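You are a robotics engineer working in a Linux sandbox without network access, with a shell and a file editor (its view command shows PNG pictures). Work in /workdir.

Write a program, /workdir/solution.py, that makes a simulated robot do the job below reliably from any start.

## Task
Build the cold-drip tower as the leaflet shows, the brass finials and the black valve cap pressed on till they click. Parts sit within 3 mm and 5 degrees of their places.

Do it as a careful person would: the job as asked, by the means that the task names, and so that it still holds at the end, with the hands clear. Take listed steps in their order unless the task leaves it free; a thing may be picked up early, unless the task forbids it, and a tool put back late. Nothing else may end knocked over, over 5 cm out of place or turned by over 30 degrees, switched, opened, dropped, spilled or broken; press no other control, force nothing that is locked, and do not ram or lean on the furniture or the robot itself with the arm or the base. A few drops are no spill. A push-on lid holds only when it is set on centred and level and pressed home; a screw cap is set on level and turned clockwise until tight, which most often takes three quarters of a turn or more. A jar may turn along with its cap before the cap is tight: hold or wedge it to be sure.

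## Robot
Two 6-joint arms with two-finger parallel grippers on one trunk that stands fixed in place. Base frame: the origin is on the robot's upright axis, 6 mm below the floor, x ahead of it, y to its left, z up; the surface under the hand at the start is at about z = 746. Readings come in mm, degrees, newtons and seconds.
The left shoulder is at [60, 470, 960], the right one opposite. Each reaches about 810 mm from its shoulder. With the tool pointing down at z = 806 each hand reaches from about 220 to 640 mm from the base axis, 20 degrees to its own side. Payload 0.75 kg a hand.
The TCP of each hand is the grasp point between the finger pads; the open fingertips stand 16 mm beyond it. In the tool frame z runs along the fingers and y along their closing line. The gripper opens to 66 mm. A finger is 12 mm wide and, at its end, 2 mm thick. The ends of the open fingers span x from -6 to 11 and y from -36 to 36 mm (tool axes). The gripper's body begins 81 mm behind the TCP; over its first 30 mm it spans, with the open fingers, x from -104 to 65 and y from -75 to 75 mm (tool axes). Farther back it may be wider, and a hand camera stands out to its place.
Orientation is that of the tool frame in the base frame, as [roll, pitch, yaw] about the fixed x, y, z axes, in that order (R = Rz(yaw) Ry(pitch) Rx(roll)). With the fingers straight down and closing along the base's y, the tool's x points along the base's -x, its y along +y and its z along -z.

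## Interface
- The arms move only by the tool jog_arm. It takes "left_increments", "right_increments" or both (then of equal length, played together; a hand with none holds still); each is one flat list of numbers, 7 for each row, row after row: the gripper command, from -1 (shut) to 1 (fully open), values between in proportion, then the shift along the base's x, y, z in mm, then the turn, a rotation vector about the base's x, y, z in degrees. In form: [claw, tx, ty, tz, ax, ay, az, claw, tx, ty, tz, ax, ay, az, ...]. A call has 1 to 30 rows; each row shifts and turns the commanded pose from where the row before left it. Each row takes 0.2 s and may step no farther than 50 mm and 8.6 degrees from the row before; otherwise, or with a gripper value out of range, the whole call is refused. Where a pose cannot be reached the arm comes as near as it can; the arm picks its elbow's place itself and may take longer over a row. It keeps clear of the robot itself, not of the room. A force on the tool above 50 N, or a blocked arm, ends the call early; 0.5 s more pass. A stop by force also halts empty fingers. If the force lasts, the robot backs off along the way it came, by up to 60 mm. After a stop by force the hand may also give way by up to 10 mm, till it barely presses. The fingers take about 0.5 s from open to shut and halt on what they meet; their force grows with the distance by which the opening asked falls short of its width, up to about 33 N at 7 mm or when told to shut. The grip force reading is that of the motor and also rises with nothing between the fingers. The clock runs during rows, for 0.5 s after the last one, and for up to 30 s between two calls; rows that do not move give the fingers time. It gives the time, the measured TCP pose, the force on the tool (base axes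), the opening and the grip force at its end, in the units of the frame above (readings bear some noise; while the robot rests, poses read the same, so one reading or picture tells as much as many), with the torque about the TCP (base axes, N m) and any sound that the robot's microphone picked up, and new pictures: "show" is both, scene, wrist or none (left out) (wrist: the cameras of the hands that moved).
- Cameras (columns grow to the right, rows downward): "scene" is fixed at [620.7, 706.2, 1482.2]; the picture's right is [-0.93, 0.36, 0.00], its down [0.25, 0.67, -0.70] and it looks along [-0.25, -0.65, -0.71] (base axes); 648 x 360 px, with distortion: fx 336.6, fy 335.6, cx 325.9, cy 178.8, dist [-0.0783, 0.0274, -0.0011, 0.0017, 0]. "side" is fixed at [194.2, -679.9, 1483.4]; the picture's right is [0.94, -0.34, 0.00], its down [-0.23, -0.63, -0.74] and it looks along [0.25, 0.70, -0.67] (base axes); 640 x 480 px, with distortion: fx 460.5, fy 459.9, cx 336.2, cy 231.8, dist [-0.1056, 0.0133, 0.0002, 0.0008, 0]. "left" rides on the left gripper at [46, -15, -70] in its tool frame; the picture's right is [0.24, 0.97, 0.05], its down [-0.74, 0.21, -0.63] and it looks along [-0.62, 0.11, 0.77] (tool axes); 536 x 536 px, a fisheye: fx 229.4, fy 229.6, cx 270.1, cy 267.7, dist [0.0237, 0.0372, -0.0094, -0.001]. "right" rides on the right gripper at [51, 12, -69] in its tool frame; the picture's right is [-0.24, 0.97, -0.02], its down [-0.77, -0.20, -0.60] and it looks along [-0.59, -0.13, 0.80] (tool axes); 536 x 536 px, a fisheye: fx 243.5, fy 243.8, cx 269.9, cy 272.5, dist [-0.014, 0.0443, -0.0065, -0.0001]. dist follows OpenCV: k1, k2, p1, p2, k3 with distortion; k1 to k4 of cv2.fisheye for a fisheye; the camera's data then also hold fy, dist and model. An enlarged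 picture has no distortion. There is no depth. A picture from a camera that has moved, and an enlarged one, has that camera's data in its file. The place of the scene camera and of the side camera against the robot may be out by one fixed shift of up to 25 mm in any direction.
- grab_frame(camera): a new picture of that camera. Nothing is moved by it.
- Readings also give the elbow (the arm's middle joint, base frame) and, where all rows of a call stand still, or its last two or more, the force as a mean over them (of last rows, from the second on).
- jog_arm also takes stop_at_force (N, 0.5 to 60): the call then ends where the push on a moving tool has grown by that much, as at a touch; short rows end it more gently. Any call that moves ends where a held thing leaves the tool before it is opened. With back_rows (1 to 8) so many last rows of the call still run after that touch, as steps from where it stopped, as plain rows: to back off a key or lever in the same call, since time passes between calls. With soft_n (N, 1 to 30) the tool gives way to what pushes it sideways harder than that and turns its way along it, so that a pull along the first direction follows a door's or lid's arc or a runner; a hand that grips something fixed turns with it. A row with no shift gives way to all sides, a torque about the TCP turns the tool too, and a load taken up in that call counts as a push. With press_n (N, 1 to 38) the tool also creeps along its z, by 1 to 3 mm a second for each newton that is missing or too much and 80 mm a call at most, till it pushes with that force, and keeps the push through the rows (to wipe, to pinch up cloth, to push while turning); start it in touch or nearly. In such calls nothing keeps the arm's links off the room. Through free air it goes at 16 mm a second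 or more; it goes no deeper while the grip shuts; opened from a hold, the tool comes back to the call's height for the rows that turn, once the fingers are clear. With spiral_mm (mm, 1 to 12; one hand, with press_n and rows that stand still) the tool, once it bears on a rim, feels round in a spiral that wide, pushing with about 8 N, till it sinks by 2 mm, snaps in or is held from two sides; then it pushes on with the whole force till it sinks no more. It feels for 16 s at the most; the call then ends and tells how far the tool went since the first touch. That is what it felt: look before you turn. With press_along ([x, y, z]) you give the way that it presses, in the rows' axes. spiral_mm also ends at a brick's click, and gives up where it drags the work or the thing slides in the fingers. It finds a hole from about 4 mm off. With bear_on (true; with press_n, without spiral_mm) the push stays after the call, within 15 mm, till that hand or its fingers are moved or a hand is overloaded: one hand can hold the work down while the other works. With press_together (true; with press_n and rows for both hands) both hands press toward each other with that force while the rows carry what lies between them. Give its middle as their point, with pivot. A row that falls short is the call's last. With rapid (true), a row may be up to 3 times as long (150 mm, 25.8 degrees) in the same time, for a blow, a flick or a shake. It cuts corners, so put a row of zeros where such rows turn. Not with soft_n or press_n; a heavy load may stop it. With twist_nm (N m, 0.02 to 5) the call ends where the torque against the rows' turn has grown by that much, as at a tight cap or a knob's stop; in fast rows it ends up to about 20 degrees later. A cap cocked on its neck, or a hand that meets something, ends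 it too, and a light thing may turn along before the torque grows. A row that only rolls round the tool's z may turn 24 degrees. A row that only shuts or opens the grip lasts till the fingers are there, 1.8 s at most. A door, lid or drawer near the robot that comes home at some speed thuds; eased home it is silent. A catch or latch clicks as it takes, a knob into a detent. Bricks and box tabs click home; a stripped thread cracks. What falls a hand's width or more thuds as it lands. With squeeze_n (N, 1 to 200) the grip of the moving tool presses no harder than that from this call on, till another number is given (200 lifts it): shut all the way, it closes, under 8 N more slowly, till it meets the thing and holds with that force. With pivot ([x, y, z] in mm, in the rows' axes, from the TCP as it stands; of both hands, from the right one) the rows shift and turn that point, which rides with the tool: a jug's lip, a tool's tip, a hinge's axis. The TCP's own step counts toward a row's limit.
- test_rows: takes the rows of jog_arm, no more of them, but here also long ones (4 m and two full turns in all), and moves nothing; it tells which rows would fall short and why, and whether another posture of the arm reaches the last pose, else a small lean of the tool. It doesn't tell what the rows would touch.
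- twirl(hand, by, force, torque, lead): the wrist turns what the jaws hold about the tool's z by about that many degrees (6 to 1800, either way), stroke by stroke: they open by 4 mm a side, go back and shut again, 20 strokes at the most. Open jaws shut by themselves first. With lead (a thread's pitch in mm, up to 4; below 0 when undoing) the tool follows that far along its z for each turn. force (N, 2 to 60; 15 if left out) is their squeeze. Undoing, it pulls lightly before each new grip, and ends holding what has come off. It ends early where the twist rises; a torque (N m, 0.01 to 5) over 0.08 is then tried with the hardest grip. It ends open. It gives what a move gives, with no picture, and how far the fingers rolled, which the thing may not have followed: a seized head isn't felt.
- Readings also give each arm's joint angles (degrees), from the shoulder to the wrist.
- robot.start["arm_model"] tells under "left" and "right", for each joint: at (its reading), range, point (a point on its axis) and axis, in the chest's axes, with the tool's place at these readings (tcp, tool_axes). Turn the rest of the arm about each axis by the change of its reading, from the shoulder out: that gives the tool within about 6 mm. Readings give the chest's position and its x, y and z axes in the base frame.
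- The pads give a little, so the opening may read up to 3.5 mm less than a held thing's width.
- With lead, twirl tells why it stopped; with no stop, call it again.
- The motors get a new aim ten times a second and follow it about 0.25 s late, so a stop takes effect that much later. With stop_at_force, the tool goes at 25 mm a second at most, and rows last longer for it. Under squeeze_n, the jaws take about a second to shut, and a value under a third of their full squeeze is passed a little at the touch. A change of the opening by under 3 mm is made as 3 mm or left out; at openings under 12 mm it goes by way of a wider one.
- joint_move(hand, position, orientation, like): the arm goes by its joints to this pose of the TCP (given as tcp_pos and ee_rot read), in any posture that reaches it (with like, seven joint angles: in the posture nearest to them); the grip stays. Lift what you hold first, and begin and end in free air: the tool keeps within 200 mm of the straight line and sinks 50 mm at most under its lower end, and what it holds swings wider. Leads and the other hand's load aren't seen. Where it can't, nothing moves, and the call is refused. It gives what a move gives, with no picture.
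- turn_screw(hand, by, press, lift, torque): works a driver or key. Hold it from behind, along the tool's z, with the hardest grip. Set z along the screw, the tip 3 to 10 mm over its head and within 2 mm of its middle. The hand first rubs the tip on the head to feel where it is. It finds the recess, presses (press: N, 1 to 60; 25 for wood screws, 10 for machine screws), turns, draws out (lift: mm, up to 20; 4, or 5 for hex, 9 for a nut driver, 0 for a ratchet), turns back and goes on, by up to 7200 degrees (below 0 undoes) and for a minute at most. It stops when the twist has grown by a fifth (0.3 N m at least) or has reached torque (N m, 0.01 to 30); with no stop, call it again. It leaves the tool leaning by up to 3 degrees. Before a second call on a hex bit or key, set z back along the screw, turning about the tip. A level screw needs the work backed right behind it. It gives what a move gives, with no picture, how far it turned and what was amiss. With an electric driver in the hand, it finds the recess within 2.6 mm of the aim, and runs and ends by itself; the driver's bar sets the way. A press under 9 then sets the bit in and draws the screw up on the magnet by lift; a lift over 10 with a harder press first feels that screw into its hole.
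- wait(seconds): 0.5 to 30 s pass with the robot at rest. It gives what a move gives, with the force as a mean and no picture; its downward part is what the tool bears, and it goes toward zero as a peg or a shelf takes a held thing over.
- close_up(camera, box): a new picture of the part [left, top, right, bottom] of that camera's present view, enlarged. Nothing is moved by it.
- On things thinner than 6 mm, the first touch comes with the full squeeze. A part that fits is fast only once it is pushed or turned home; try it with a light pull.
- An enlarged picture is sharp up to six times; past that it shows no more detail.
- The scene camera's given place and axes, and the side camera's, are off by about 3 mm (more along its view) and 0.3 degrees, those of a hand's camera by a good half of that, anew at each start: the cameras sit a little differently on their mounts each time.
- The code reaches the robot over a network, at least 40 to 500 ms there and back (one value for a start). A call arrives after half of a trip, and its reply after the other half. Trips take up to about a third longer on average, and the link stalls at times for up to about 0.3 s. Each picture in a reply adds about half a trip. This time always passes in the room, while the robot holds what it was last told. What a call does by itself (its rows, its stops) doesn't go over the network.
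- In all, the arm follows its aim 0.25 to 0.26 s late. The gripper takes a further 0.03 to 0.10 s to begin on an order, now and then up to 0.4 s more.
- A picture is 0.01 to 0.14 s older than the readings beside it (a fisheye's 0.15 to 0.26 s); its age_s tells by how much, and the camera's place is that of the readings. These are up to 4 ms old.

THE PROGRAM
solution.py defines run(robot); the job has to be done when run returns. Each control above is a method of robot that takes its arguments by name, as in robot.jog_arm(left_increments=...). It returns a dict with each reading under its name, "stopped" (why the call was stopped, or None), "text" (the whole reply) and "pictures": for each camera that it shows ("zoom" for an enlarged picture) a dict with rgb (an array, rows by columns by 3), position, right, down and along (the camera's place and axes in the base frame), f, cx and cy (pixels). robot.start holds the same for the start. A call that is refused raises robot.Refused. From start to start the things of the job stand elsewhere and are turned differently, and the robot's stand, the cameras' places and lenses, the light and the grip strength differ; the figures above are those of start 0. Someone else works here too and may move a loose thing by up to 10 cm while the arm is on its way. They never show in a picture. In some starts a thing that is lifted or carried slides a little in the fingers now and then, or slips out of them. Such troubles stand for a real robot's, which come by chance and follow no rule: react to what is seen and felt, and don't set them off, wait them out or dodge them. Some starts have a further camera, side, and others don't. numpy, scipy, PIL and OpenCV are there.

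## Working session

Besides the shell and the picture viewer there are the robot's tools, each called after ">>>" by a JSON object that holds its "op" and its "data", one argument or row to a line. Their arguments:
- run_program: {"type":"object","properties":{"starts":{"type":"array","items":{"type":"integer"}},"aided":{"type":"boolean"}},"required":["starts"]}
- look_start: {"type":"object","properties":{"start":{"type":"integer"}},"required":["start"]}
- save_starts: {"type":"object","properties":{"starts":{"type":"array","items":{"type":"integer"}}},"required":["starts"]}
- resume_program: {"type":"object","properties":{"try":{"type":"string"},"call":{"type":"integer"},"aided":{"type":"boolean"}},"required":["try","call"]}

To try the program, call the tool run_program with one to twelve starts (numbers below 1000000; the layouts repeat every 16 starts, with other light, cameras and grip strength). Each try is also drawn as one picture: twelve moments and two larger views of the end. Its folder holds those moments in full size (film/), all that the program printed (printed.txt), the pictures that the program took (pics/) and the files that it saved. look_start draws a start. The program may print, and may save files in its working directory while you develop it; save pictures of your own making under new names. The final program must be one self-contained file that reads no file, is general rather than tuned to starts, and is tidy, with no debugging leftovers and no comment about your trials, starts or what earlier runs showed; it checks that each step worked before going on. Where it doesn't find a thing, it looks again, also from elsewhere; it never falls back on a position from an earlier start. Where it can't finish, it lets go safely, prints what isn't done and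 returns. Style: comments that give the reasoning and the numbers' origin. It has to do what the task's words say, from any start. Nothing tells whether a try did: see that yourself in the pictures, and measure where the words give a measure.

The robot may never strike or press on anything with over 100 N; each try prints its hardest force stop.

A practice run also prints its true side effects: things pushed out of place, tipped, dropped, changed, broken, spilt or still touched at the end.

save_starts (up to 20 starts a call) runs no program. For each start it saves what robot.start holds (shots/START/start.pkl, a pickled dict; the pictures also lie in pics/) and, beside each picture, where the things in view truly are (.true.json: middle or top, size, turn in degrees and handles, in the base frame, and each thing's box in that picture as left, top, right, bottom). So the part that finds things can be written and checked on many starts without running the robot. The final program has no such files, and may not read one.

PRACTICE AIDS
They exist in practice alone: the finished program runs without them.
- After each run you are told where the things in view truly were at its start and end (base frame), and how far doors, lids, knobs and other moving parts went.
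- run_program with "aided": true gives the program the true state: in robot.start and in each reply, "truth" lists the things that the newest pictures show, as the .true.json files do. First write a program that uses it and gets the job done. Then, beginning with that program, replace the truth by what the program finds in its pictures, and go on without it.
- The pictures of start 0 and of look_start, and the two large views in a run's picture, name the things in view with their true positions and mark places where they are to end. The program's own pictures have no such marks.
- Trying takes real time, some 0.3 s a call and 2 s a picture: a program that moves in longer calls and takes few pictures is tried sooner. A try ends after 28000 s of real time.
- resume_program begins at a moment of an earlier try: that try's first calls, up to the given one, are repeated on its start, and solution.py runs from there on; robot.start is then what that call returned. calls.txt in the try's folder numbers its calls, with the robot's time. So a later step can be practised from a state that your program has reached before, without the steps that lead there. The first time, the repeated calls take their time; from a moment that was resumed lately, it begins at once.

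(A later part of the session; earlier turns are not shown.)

```bash
cd /workdir && ls && wc -l src/*.py dev/*.py && cat src/a_geom.py
```

```text
dev
out
pics
runs
shots
solution.py
src
start0
  170 src/a_geom.py
  241 src/b_shapes.py
  170 src/c_belief.py
  223 src/d_vision.py
  221 src/e_kit.py
   28 dev/basic.py
   57 dev/fit0.py
   21 dev/load.py
   13 dev/mont.py
   32 dev/off.py
   25 dev/rec.py
   22 dev/t1.py
   17 dev/t10.py
   14 dev/t11.py
   22 dev/t12.py
   27 dev/t13.py
   12 dev/t14.py
   15 dev/t15.py
   13 dev/t16.py
   10 dev/t17.py
   22 dev/t18.py
   23 dev/t2.py
   55 dev/t3.py
   24 dev/t4.py
   37 dev/t5.py
   22 dev/t6.py
   30 dev/t7.py
   16 dev/t8.py
   11 dev/t9.py
   25 dev/x_collect.py
   33 dev/x_fine.py
   20 dev/x_grip.py
   29 dev/x_press.py
   19 dev/x_survey.py
 1719 total
from itertools import combinations

import cv2
import numpy as np
from scipy.spatial.transform import Rotation

DEG = np.pi / 180
UP = np.array([0.0, 0.0, 1.0])


# ---------------------------------------------------------------- poses (4 x 4 matrices, mm)

def rot(vector):
    return cv2.Rodrigues(np.asarray(vector, float))[0]


def rotvec(matrix):
    return Rotation.from_matrix(matrix).as_rotvec()


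def pose(position=(0, 0, 0), rotation=None):
    T = np.eye(4)
    T[:3, 3] = position
    if rotation is not None:
        T[:3, :3] = rotation
    return T


def inv(T):
    return pose(-T[:3, :3].T @ T[:3, 3], T[:3, :3].T)


def apply(T, points):
    return np.asarray(points, float) @ T[:3, :3].T + T[:3, 3]


def nudge(T, twist):
    """T shifted by twist[:3] and turned by twist[3:], both in its own axes."""
    return T @ pose(twist[:3], rot(twist[3:]))


def between(A, B):
    """The twist that nudges A onto B."""
    D = inv(A) @ B
    return np.r_[D[:3, 3], rotvec(D[:3, :3])]


def unit(v):
    v = np.asarray(v, float)
    return v / np.maximum(np.linalg.norm(v, axis=-1, keepdims=True), 1e-9)


def heading(angle):
    return np.array([np.cos(angle), np.sin(angle), 0.0])


def wrap(angle, period=2 * np.pi):
    return (angle + period / 2) % period - period / 2


def tool_rotation(azimuth, lean):
    """Fingers leaning from straight down toward the azimuth, closing level, camera beneath."""
    z = heading(azimuth) * np.sin(lean) - UP * np.cos(lean)
    y = heading(azimuth + np.pi / 2)
    return np.column_stack([np.cross(y, z), y, z])


# ---------------------------------------------------------------- kinematics

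class Chain:
    """One arm's six joints; link lengths are taken from the robot's own arm model."""

    def __init__(self, start, side):
        model = start["arm_model"][side]
        points = np.array(model["point"]) + np.round(start["chest position"])
        used = [0, 1, 3, 4, 5, 6]                       # the third reading is a dummy joint
        mirror = np.sign(model["axis"][0][2])           # the left arm counts its rolls backward
        self.signs = np.array([mirror, 1, 1, mirror, 1, mirror])
        self.limits = np.array(model["range"])[used] * DEG
        self.shoulder = points[1]
        self.upper = np.linalg.norm(points[3] - points[1])
        self.fore = np.linalg.norm(points[5] - points[3])
        self.hand = np.linalg.norm(np.array(model["tcp"]) - model["point"][5])
        self.crook = np.arctan2(60, 300)                # the upper arm's kink, from the same model

    def frames(self, q):
        """Each joint's point and axis, and the tool's pose."""
        R1 = rot([0, 0, q[0]])
        elbow = self.shoulder + R1 @ rot([0, q[1] + self.crook, 0]) @ UP * self.upper
        R3 = R1 @ rot([0, q[1] + q[2], 0])
        wrist = elbow + R3[:, 2] * self.fore
        R4 = R3 @ rot([0, 0, q[3]])
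        R6 = R4 @ rot([0, q[4], 0]) @ rot([0, 0, q[5]])
        points = np.array([self.shoulder, self.shoulder, elbow, wrist, wrist, wrist])
        axes = np.array([UP, R1[:, 1], R1[:, 1], R3[:, 2], R4[:, 1], R6[:, 2]])
        return points, axes, pose(wrist + R6[:, 2] * self.hand, R6)

    def forward(self, q):
        return self.frames(q)[2]

    def inverse(self, T, roll=0.0):
        """Joint angles with the elbow up and the forearm nearest to this roll, or None out of reach."""
        d = T[:3, 3] - T[:3, 2] * self.hand - self.shoulder
        reach = np.linalg.norm(d)
        cosine = (reach ** 2 - self.upper ** 2 - self.fore ** 2) / (2 * self.upper * self.fore)
        if abs(cosine) >= 1:
            return None
        bend = np.arccos(cosine)
        q1 = np.arctan2(d[1], d[0])
        q2 = (np.arctan2(np.hypot(d[0], d[1]), d[2]) - self.crook
              - np.arctan2(self.fore * np.sin(bend), self.upper + self.fore * cosine))
        q3 = bend + self.crook
        W = (rot([0, 0, q1]) @ rot([0, q2 + q3, 0])).T @ T[:3, :3]
        q4 = roll + wrap(np.arctan2(W[1, 2], W[0, 2]) - roll, np.pi)
        W = rot([0, 0, -q4]) @ W
        return np.array([q1, q2, q3, q4, np.arctan2(W[0, 2], W[2, 2]), np.arctan2(W[1, 0], W[1, 1])])

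    def read(self, reply, side):
        return np.delete(reply[side + "_joint angles"], 2) * self.signs * DEG


def read_pose(reply, side):
    turn = Rotation.from_euler("xyz", reply[side + "_ee_rot"], degrees=True)
    return pose(reply[side + "_tcp_pos"], turn.as_matrix())


# ---------------------------------------------------------------- cameras

def camera_pose(picture):
    axes = np.column_stack([picture["right"], picture["down"], picture["along"]])
    u, _, vt = np.linalg.svd(axes)
    return pose(picture["position"], u @ vt)


class Lens:
    """Projection between a camera's own axes and its pixels (OpenCV's models)."""

    def __init__(self, picture):
        self.f = np.array([picture["f"], picture.get("fy", picture["f"])], float)
        self.centre = np.array([picture["cx"], picture["cy"]], float)
        self.model = picture.get("model")
        self.dist = np.array(picture.get("dist", np.zeros(5)), float)
        self.size = np.array(picture["rgb"].shape[1::-1])

    def project(self, points):
        points = np.asarray(points, float)
        k = self.dist
        if self.model == "fisheye":
            r = np.maximum(np.hypot(points[..., 0], points[..., 1]), 1e-9)
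            t = np.minimum(np.arctan2(r, points[..., 2]), 1.6)
            t2 = t * t
            flat = points[..., :2] * (t * (1 + t2 * (k[0] + t2 * (k[1] + t2 * (k[2] + t2 * k[3])))) / r)[..., None]
        else:
            flat = points[..., :2] / np.maximum(points[..., 2:], 1e-3)
            if self.model:
                x, y = flat[..., 0], flat[..., 1]
                r2 = np.minimum(x * x + y * y, 2.0)
                g = 1 + r2 * (k[0] + r2 * (k[1] + r2 * k[4]))
                flat = np.stack([x * g + 2 * k[2] * x * y + k[3] * (r2 + 2 * x * x),
                                 y * g + k[2] * (r2 + 2 * y * y) + 2 * k[3] * x * y], -1)
        return flat * self.f + self.centre

    def rays(self, pixels):
        pixels = np.asarray(pixels, float).reshape(-1, 1, 2)
        K = np.array([[self.f[0], 0, self.centre[0]], [0, self.f[1], self.centre[1]], [0, 0, 1]])
        undistort = cv2.fisheye.undistortPoints if self.model == "fisheye" else cv2.undistortPoints
        flat = undistort(pixels, K, self.dist).reshape(-1, 2)
        return unit(np.column_stack([flat, np.ones(len(flat))]))
```

```bash
cd /workdir && cat src/b_shapes.py src/c_belief.py
```

```text
# ---------------------------------------------------------------- the parts' shapes
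# All figures are millimetres of a kit of middling size, measured in enlarged pictures. A kit is
# larger or smaller as a whole; that one scale is estimated along with everything else.
# A part's origin is the middle of its underside, z up.

POST_CIRCLE = 66.0      # the three posts stand this far from the tower's axis
TRAY = 16.0             # thickness of the trays that the parts come on
RACKED = {"dark post": 4.0, "stem": 5.0}        # these come standing in holes of a tray, this far above the table
CORNERS = np.array([heading(k * 120 * DEG) for k in range(3)]) * POST_CIRCLE


def ring_points(radius, z, spacing, centre=(0, 0, 0)):
    count = int(np.clip(2 * np.pi * radius / spacing, 10, 72))
    a = (np.arange(count) + 0.5) * 2 * np.pi / count
    out = np.column_stack([np.cos(a), np.sin(a), 0 * a])
    return centre + out * radius + UP * z, np.cross(UP, out), out


class Turned:
    """A solid of revolution.

    profiles: lines of (radius, z, crisp) with the material on their left; a corner that is not
    crisp shows only where it is the outline. tubes: (inner, outer, bottom, top) of what is opaque.
    hull: (radius, bottom, top) of what a hand can hit.
    """

    def __init__(self, profiles, tubes, hull=None, glass=()):
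        self.profiles = [(np.array(p, float), False) for p in profiles]
        self.profiles += [(np.array(p, float), True) for p in glass]
        self.tubes = tubes
        self.hull = hull or [tube[1:] for tube in tubes]
        self.radius = max(h[0] for h in self.hull)
        self.height = max(h[2] for h in self.hull)

    def edges(self, eye, spacing):
        """Points and tangents of the lines that an eye at this place would see."""
        points, tangents = [], []
        for profile, clear in self.profiles:
            step = np.diff(profile[:, :2], axis=0)
            normals = unit(np.column_stack([step[:, 1], -step[:, 0]]))
            for (r, z, crisp), before, after in zip(profile[1:-1], normals, normals[1:]):
                p, t, out = ring_points(r, z, spacing)
                sight = np.column_stack([((eye - p) * out).sum(1), eye[2] - p[:, 2]])
                a, b = sight @ before > 0, sight @ after > 0
                keep = (a | b | clear) if crisp else (a != b)
                points.append(p[keep])
                tangents.append(t[keep])
            for (r, z, _), (dr, dz), (nr, nz) in zip(profile, step, normals):
                cosine = (r - nz * (eye[2] - z) / max(nr, 1e-6)) / max(np.hypot(*eye[:2]), 1e-6)
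                count = int(np.hypot(dr, dz) / spacing + 0.3)
                if nr < 0.1 or abs(cosine) >= 1 or not count:
                    continue
                for sign in (-1, 1):
                    out = heading(np.arctan2(eye[1], eye[0]) + sign * np.arccos(cosine))
                    along = out * dr + UP * dz
                    points.append(out * r + UP * z + np.outer((np.arange(count) + 0.5) / count, along))
                    tangents.append(np.tile(unit(along), (count, 1)))
        return np.vstack(points), np.vstack(tangents)

    def hides(self, points, eye, margin):
        """Which points' lines of sight pass through the solid, grown by the margin."""
        hidden = np.zeros(len(points), bool)
        for inner, outer, bottom, top in self.tubes:
            a, b, crosses = slab(points, eye, bottom - margin, top + margin)
            d = b - a
            t = np.clip(-(a * d).sum(1) / np.maximum((d * d).sum(1), 1e-9), 0, 1)
            near = np.linalg.norm(a + d * t[:, None], axis=1)
            far = np.maximum(np.linalg.norm(a, axis=1), np.linalg.norm(b, axis=1))
            hidden |= crosses & (near < outer + margin) & (far > inner - margin)
        return hidden

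    def distance(self, points):
        r, z = np.hypot(points[..., 0], points[..., 1]), points[..., 2]
        return np.min([outside(r - radius, np.maximum(bottom - z, z - top))
                       for radius, bottom, top in self.hull], axis=0)


class Plate:
    """A polygon grown by a rounded border; the tower's plates have a round middle and post holes."""

    def __init__(self, corners, border, height, middle=0.0, through=False):
        self.corners, self.border, self.height = np.array(corners, float), border, height
        self.middle, self.through = middle, through
        self.radius = np.linalg.norm(corners[0]) + border
        self.sides = np.roll(self.corners, -1, 0) - self.corners
        self.normals = np.cross(unit(self.sides), UP)

    def outline(self, spacing):
        points, outs = [], []
        for corner, side, normal in zip(self.corners, self.sides, self.normals):
            count = int(2 * self.border / spacing) + 2
            for a in (np.arange(count) + 0.5) / count * 2 * np.pi / len(self.sides):
                points.append(corner)
                outs.append(rot(-UP * a) @ normal)
            count = int(0.8 * np.linalg.norm(side) / spacing) + 2
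            for t in (np.arange(count) + 0.5) / count:
                points.append(corner + side * t)
                outs.append(normal)
        return np.array(points) + np.array(outs) * self.border, np.array(outs)

    def edges(self, eye, spacing):
        p, out = self.outline(spacing)
        rims = [(p, np.cross(UP, out), out)]
        if self.middle:
            for centre, radius, fine in [((0, 0, 0), self.middle, 1)] + [(c, 5.35, 2) for c in CORNERS]:
                p, t, out = ring_points(radius, 0, spacing / fine, centre)
                rims.append((p, t, -out))
        points, tangents = [], []
        for index, (p, t, out) in enumerate(rims):
            facing = ((eye - p) * out).sum(1) > 0
            top, bottom = facing | (eye[2] > self.height), facing | (eye[2] < 0)
            points.append(p[top] + UP * self.height)
            tangents.append(t[top])
            if self.through and (index < 2 or eye[2] < 0):      # a foot on the table is lost in shadow
                points.append(p[bottom])
                tangents.append(t[bottom])
        return np.vstack(points), np.vstack(tangents)

    def beyond_outline(self, points):
        d = points[..., None, :2] - (self.corners + self.sides / 2)[:, :2]
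        across = (d * self.normals[:, :2]).sum(-1)
        along = np.abs((d * unit(self.sides)[:, :2]).sum(-1)) - np.linalg.norm(self.sides, axis=1) / 2
        return np.hypot(across, np.maximum(along, 0)).min(-1) * np.sign(across.max(-1)) - self.border

    def hides(self, points, eye, margin):
        a, b, crosses = slab(points, eye, -margin, self.height + margin)
        p = a[:, None] + (b - a)[:, None] * np.linspace(0, 1, 9)[:, None]
        solid = self.beyond_outline(p) < margin
        if self.through:
            solid &= np.linalg.norm(p, axis=-1) > self.middle - margin
        return crosses & solid.any(1)

    def distance(self, points):
        flat = self.beyond_outline(points)
        if self.through:
            flat = np.maximum(flat, self.middle - np.hypot(points[..., 0], points[..., 1]))
        return outside(flat, np.maximum(-points[..., 2], points[..., 2] - self.height))


class Fingers:
    """The outline of the open fingers that a hand's own camera sees (tool axes, measured in pictures)."""
    radius = height = 0
    LINES = np.array([[(0, 33, 16), (8, 33, 16)], [(-1, 33.1, 14), (-14.6, 36.7, -25)],
                      [(9.6, 35.3, 14), (15.9, 47.4, -16)]])

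    def edges(self, eye, spacing):
        lines = np.vstack([self.LINES, self.LINES * [1, -1, 1]])
        return np.vstack([np.linspace(a, b, 12) for a, b in lines]), np.repeat(unit(lines[:, 1] - lines[:, 0]), 12, 0)

    def hides(self, points, eye, margin):
        return np.zeros(len(points), bool)


def outside(a, b):
    """Signed distance from a corner, given those from its two faces."""
    return np.hypot(np.maximum(a, 0), np.maximum(b, 0)) + np.minimum(np.maximum(a, b), 0)


def slab(points, eye, bottom, top):
    """Where, in plan, the lines from the points to the eye enter and leave a level layer."""
    d = eye - points
    dz = np.where(np.abs(d[:, 2]) < 1e-6, 1e-6, d[:, 2])
    t = np.sort(np.column_stack([bottom - points[:, 2], top - points[:, 2]]) / dz[:, None], axis=1)
    t = np.clip(t, 0, 1)
    return (points + d * t[:, :1])[:, :2], (points + d * t[:, 1:])[:, :2], t[:, 1] > t[:, 0]


def post_top(shoulder, top):
    return [(9.5, shoulder - 0.8, 0), (8.7, shoulder, 0), (5, shoulder, 0), (5, top - 1.5, 0),
            (3.6, top, 0), (0, top, 0)]


def knob(radius, bottom, top, rounding):
    return [(0, bottom, 0), (radius - 0.6, bottom, 0), (radius, bottom + 0.6, 0), (radius, top - rounding, 0),
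            (radius - 0.3 * rounding, top - 0.3 * rounding, 0), (radius - rounding, top, 0), (0, top, 0)]


def hoop(inner, outer, bottom, top):
    return [(inner, top, 1), (inner, bottom, 1), (outer, bottom, 1), (outer, top, 1), (inner, top, 1),
            (inner, bottom, 1)]


def mouth(radius, top):
    return [(radius, top, 1), (radius - 2.5, top, 1), (radius - 2.5, top - 9, 0)]


SHAPES = {
    "tray": Plate([(138, 133, 0), (-138, 133, 0), (-138, -133, 0), (138, -133, 0)], 12, TRAY),
    "base": Plate(CORNERS, 26, 24, middle=37.25),
    "shelf": Plate(CORNERS, 17, 10, middle=28.35, through=True),
    "dark post": Turned([[(0, 0, 0), (3.6, 0, 0), (5, 1.5, 0), (5, 12, 0), (8.7, 12, 0), (9.5, 12.8, 0)]
                         + post_top(110, 135)], [(0, 9.5, 12.6, 109.4), (0, 5, 1.2, 133.8)]),
    "pale post": Turned([[(0, 0, 0), (8.7, 0, 0), (9.5, 0.8, 0)] + post_top(94, 117)],
                        [(0, 9.5, 0.6, 93.4), (0, 5, 90, 115.8)]),
    "stem": Turned([[(0, 0, 0), (3.6, 0, 0), (5, 1.5, 0), (5, 110.5, 0), (3.6, 112, 0), (0, 112, 0)]],
                   [(0, 5, 1.2, 110.8)]),
    "finial": Turned([knob(10.5, 0, 21, 2.5)], [(0, 10.5, 0.5, 19)], [(10.5, 0, 21)]),
    "cap": Turned([knob(11.8, 0, 18, 3)], [(0, 11.8, 0.5, 15.5)], [(12, 0, 18)]),
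    "sieve": Turned([[(0, 0, 0), (23.5, 0, 0), (23.5, 2, 1), (2, 2, 0), (2, 43, 0)], knob(6.5, 43, 57, 1.5)],
                    [(0, 23.5, 0, 2), (0, 2, 0, 44), (0, 6.5, 43.5, 56)]),
    "dish": Turned([[(0, 0, 0), (24, 0, 0), (24, 6, 0), (29, 6, 0), (29, 18, 1), (26.5, 18, 1), (26.5, 9, 0)]],
                   [(0, 24, 0, 7), (0, 29, 6, 8), (26.5, 29, 6, 18)]),
    "lid": Turned([[(0, 0, 0), (23.7, 0, 0), (23.7, 7, 0), (29, 7, 0), (29, 16, 0), (28, 17, 0), (5.8, 17, 1),
                    (5.8, 0, 0)]], [(5.8, 23.7, 0, 8), (5.8, 29, 7, 16.3)]),
    "carafe": Turned([], [], [(36, 0, 50), (30, 50, 58), (23, 50, 78)],
                     glass=[[(0, 0, 0), (36, 0, 0), (36, 45, 0), (23, 62, 0)] + mouth(23, 78)]),
    "cylinder": Turned([[(27.5, 19, 0), (27.5, 14, 0), (32.5, 14, 0), (32.5, 19, 0), (27.5, 19, 0), (27.5, 14, 0)]],
                       [(27.5, 32.5, 14, 19)], [(27.5, 0, 70), (32.5, 14, 19)],
                       glass=[[(0, 0, 0), (27.5, 0, 0)] + mouth(27.5, 70)]),
    "tank": Turned([[(27.5, 14, 0), (27.5, 11, 0), (32, 11, 0), (32, 14, 0), (27.5, 14, 0), (27.5, 11, 0)],
                    [(0, 4, 0), (9, 4, 0), (9, 30, 1), (5.6, 30, 1), (5.6, 20, 0)]],
                   [(27.5, 32, 11, 14), (5.6, 9, 4, 30)], [(27, 0, 85), (38, 16, 62), (33, 11, 68)],
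                   glass=[[(0, 0, 0), (27.5, 0, 0), (27.5, 11, 0)],
                          [(32, 14, 0), (38, 24, 0), (38, 56, 0), (27, 70, 0)] + mouth(27, 85)]),
}


# How the round parts look from above: where on them (radius, heights) the colour is read; that colour
# against the trays' wood, as logarithms of brightness, redness and yellowness; how strong their edges are.
LOOKS = {
    "dark post": (0, (40, 60, 80, 100), (-0.9, 0.27, 0.26), 0.48),
    "pale post": (0, (25, 45, 65, 85), (0.1, -0.05, 0.0), 0.40),
    "stem": (0, (40, 60, 80, 100), (-0.7, 0.28, 1.1), 0.45),
    "finial": (4, (10, 16), (-0.4, 0.15, 1.1), 0.42),
    "cap": (4, (8, 14), (-1.0, -0.2, -0.4), 0.55),
    "sieve": (15, (2,), (0.3, -0.21, -0.44), 0.42),
    "dish": (15, (10,), (0.5, -0.19, -0.37), 0.52),
    "lid": (18, (17,), (-0.33, 0.1, 0.0), 0.57),
    "carafe": (15, (35,), (0.19, -0.13, -0.24), 0.30),
    "cylinder": (12, (45,), (0.0, -0.11, -0.2), 0.44),
    "tank": (18, (50,), (0.12, -0.12, -0.19), 0.34),
}

# The leaflet's steps, each with the place of the part's origin on the base.
STEPS = ([("base", UP * 0), ("carafe", UP * 20)] + [("dark post", c + UP * 12) for c in CORNERS]
         + [("shelf", UP * 122), ("cylinder", UP * 118), ("sieve", UP * 121), ("dish", UP * 182)]
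         + [("pale post", c + UP * 132) for c in CORNERS] + [("shelf", UP * 226)]
         + [("finial", c + UP * 236) for c in CORNERS]
         + [("tank", UP * 225), ("stem", UP * 229), ("lid", UP * 303), ("cap", UP * 331)])


# ---------------------------------------------------------------- what is known, and how well
# The hands lie up to 6 degrees from where they are read, while a post has 0.35 mm of play in its
# hole. So one Kalman filter holds the arms' errors, the kit's scale and every part's pose together,
# and each picture of a part corrects them all.

def adjoint(T):
    """Carries a twist from T's own axes into those that T is given in."""
    A = np.zeros((6, 6))
    A[:3, :3] = A[3:, 3:] = T[:3, :3]
    A[:3, 3:] = np.cross(T[:3, 3], T[:3, :3].T).T
    return A


def spread(mm, degrees):
    """Standard deviations of a twist; each argument is one figure or one for each axis."""
    return np.r_[np.ones(3) * mm, np.ones(3) * degrees * DEG]


class Frame:
    """A pose T, and the twist J (own axes) that each of the filter's unknowns would give it."""

    def __init__(self, T, J=None):
        self.T, self.J = T, np.zeros((6, Belief.SIZE)) if J is None else J

    def __matmul__(self, other):
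        return Frame(self.T @ other.T, adjoint(inv(other.T)) @ self.J + other.J)

    def inverse(self):
        return Frame(inv(self.T), -adjoint(self.T) @ self.J)


class Belief:
    SIZE = 200              # room for the scale, the table, two arms, two trays and 19 parts

    def __init__(self):
        self.x = np.zeros(self.SIZE)
        self.P = np.zeros((self.SIZE, self.SIZE))
        self.used = 0
        self.add([0.05, 10.0])                          # logarithm of the scale; the table's height
        self.x[1] = 742.0                               # the task's figure, give or take the stand's centimetre

    @property
    def scale(self):
        return np.exp(self.x[0])

    @property
    def table(self):
        return self.x[1]

    def add(self, sigmas):
        slot = slice(self.used, self.used + len(sigmas))
        self.used = slot.stop
        self.P[slot, slot] = np.diag(np.square(sigmas))
        return slot

    def scaled(self, frame, power):
        """The frame with its lengths turned from the kit's units into mm (power 1) or back (-1)."""
        T, J = frame.T.copy(), frame.J.copy()
        T[:3, 3] *= self.scale ** power
        J[:3] *= self.scale ** power
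        J[:3, 0] += power * T[:3, :3].T @ T[:3, 3]
        return Frame(T, J)

    def covariance(self, frame):
        return frame.J @ self.P @ frame.J.T

    def learn(self, J, information, pull):
        """Kalman's update in a form that allows a measurement to say nothing about some directions."""
        PJ = self.P @ J.T
        gain = PJ @ np.linalg.inv(np.eye(len(J)) + information @ J @ PJ)
        self.x += gain @ pull
        self.P -= gain @ information @ PJ.T
        self.P = (self.P + self.P.T) / 2

    def assume(self, J, missing, sigmas):
        weights = 1 / np.square(sigmas)
        self.learn(J, np.diag(weights), weights * missing)

    def rests(self, frame, level, mm, degrees):
        """Takes in that a part stands upright at this level (kit's units) above the table."""
        R = frame.T[:3, :3]
        J = np.vstack([R[2] @ frame.J[:3], R[:2] @ frame.J[3:]])
        J[0, :2] -= level * self.scale, 1
        missing = np.r_[self.table + level * self.scale - frame.T[2, 3], np.cross(R[:, 2], UP)[:2]]
        self.assume(J, missing, [mm, degrees * DEG, degrees * DEG])


class Link:
    """A pose among the filter's unknowns."""

    def __init__(self, belief, T, sigmas):
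        self.belief, self.anchor, self.slot = belief, T, belief.add(sigmas)

    @property
    def T(self):
        return nudge(self.anchor, self.belief.x[self.slot])

    def frame(self):
        frame = Frame(self.T)
        frame.J[:, self.slot] = np.eye(6)
        frame.J[:3, self.slot][:, :3] = rot(-self.belief.x[self.slot][3:])
        return frame

    def become(self, frame, sigmas):
        """Takes over a frame's pose and its ties to the other unknowns, with some doubt on top."""
        P = self.belief.P
        own, ties = self.belief.covariance(frame), frame.J @ P
        P[self.slot], P[:, self.slot] = ties, ties.T
        P[self.slot, self.slot] = own
        self.anchor, self.belief.x[self.slot] = frame.T, 0
        self.loosen(sigmas)

    def loosen(self, sigmas):
        self.belief.P[self.slot, self.slot] += np.diag(np.square(sigmas))

    def fade(self, kept, sigmas):
        """Forgets all but a share of what was learnt about an error of this size."""
        self.belief.x[self.slot] *= kept
        self.belief.P[self.slot] *= kept
        self.belief.P[:, self.slot] *= kept
        self.loosen(sigmas * np.sqrt(1 - kept ** 2))


class Calibration:
    """Where a hand and its camera truly are, given the joints' readings.

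    Offsets of the joints, the arm's footing, sag under its weight and the camera's seat explain
    all but about half a millimetre; that rest is learnt afresh wherever the arm works.
    """
    REST = spread(0.5, 0.12)

    def __init__(self, belief, chain, mount):
        self.belief, self.chain = belief, chain
        self.joints = belief.add(np.r_[np.full(6, 2.5), 0.1, 0.15, 0.4] * DEG)      # sag: degrees per N m
        self.footing = Link(belief, pose(chain.shoulder), spread(5, 0.6))
        self.mount = Link(belief, mount, spread(2.5, 0.3))
        self.rest = Link(belief, pose(), self.REST)
        self.posture = np.zeros(6)

    def errors(self, q):
        """The joints' errors at this posture, as a matrix on their unknowns."""
        points, axes, T = self.chain.frames(q)
        middles = [(points[1] + 2 * points[2]) / 3, (points[2] + points[3]) / 2, points[3] + 90 * T[:3, 2]]
        E = np.eye(6, 9)
        for k, joint in enumerate((1, 2, 4)):           # each link weighs about 7.5 N
            E[joint, 6 + k] = sum(axes[joint] @ np.cross(m - points[joint], -7.5e-3 * UP) for m in middles[k:])
        return E

    def tool(self, q, read):
        """The true tool frame; the pose reading supplies the digits that the joint readings lack."""
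        E = self.errors(q)
        points, axes, T = self.chain.frames(q + E @ self.belief.x[self.joints])
        arm = Frame(pose(-self.chain.shoulder) @ T)
        arm.J[:, self.joints] = np.hstack([np.cross(axes, T[:3, 3] - points) @ T[:3, :3], axes @ T[:3, :3]]).T @ E
        return self.footing.frame() @ arm @ Frame(inv(self.chain.forward(q)) @ read) @ self.rest.frame()

    def readings_for(self, T, roll=0.0):
        """The joint readings at which the tool truly has this pose, or None out of reach."""
        T = pose(self.chain.shoulder) @ inv(self.footing.T) @ T @ inv(self.rest.T)
        q = self.chain.inverse(T, roll)
        if q is None:
            return None
        x = self.belief.x[self.joints]
        return q - self.errors(q - x[:6]) @ x

    def moved_to(self, q):
        self.rest.fade(np.exp(-np.abs(q - self.posture).max() / (40 * DEG)), self.REST)
        self.posture = q
```

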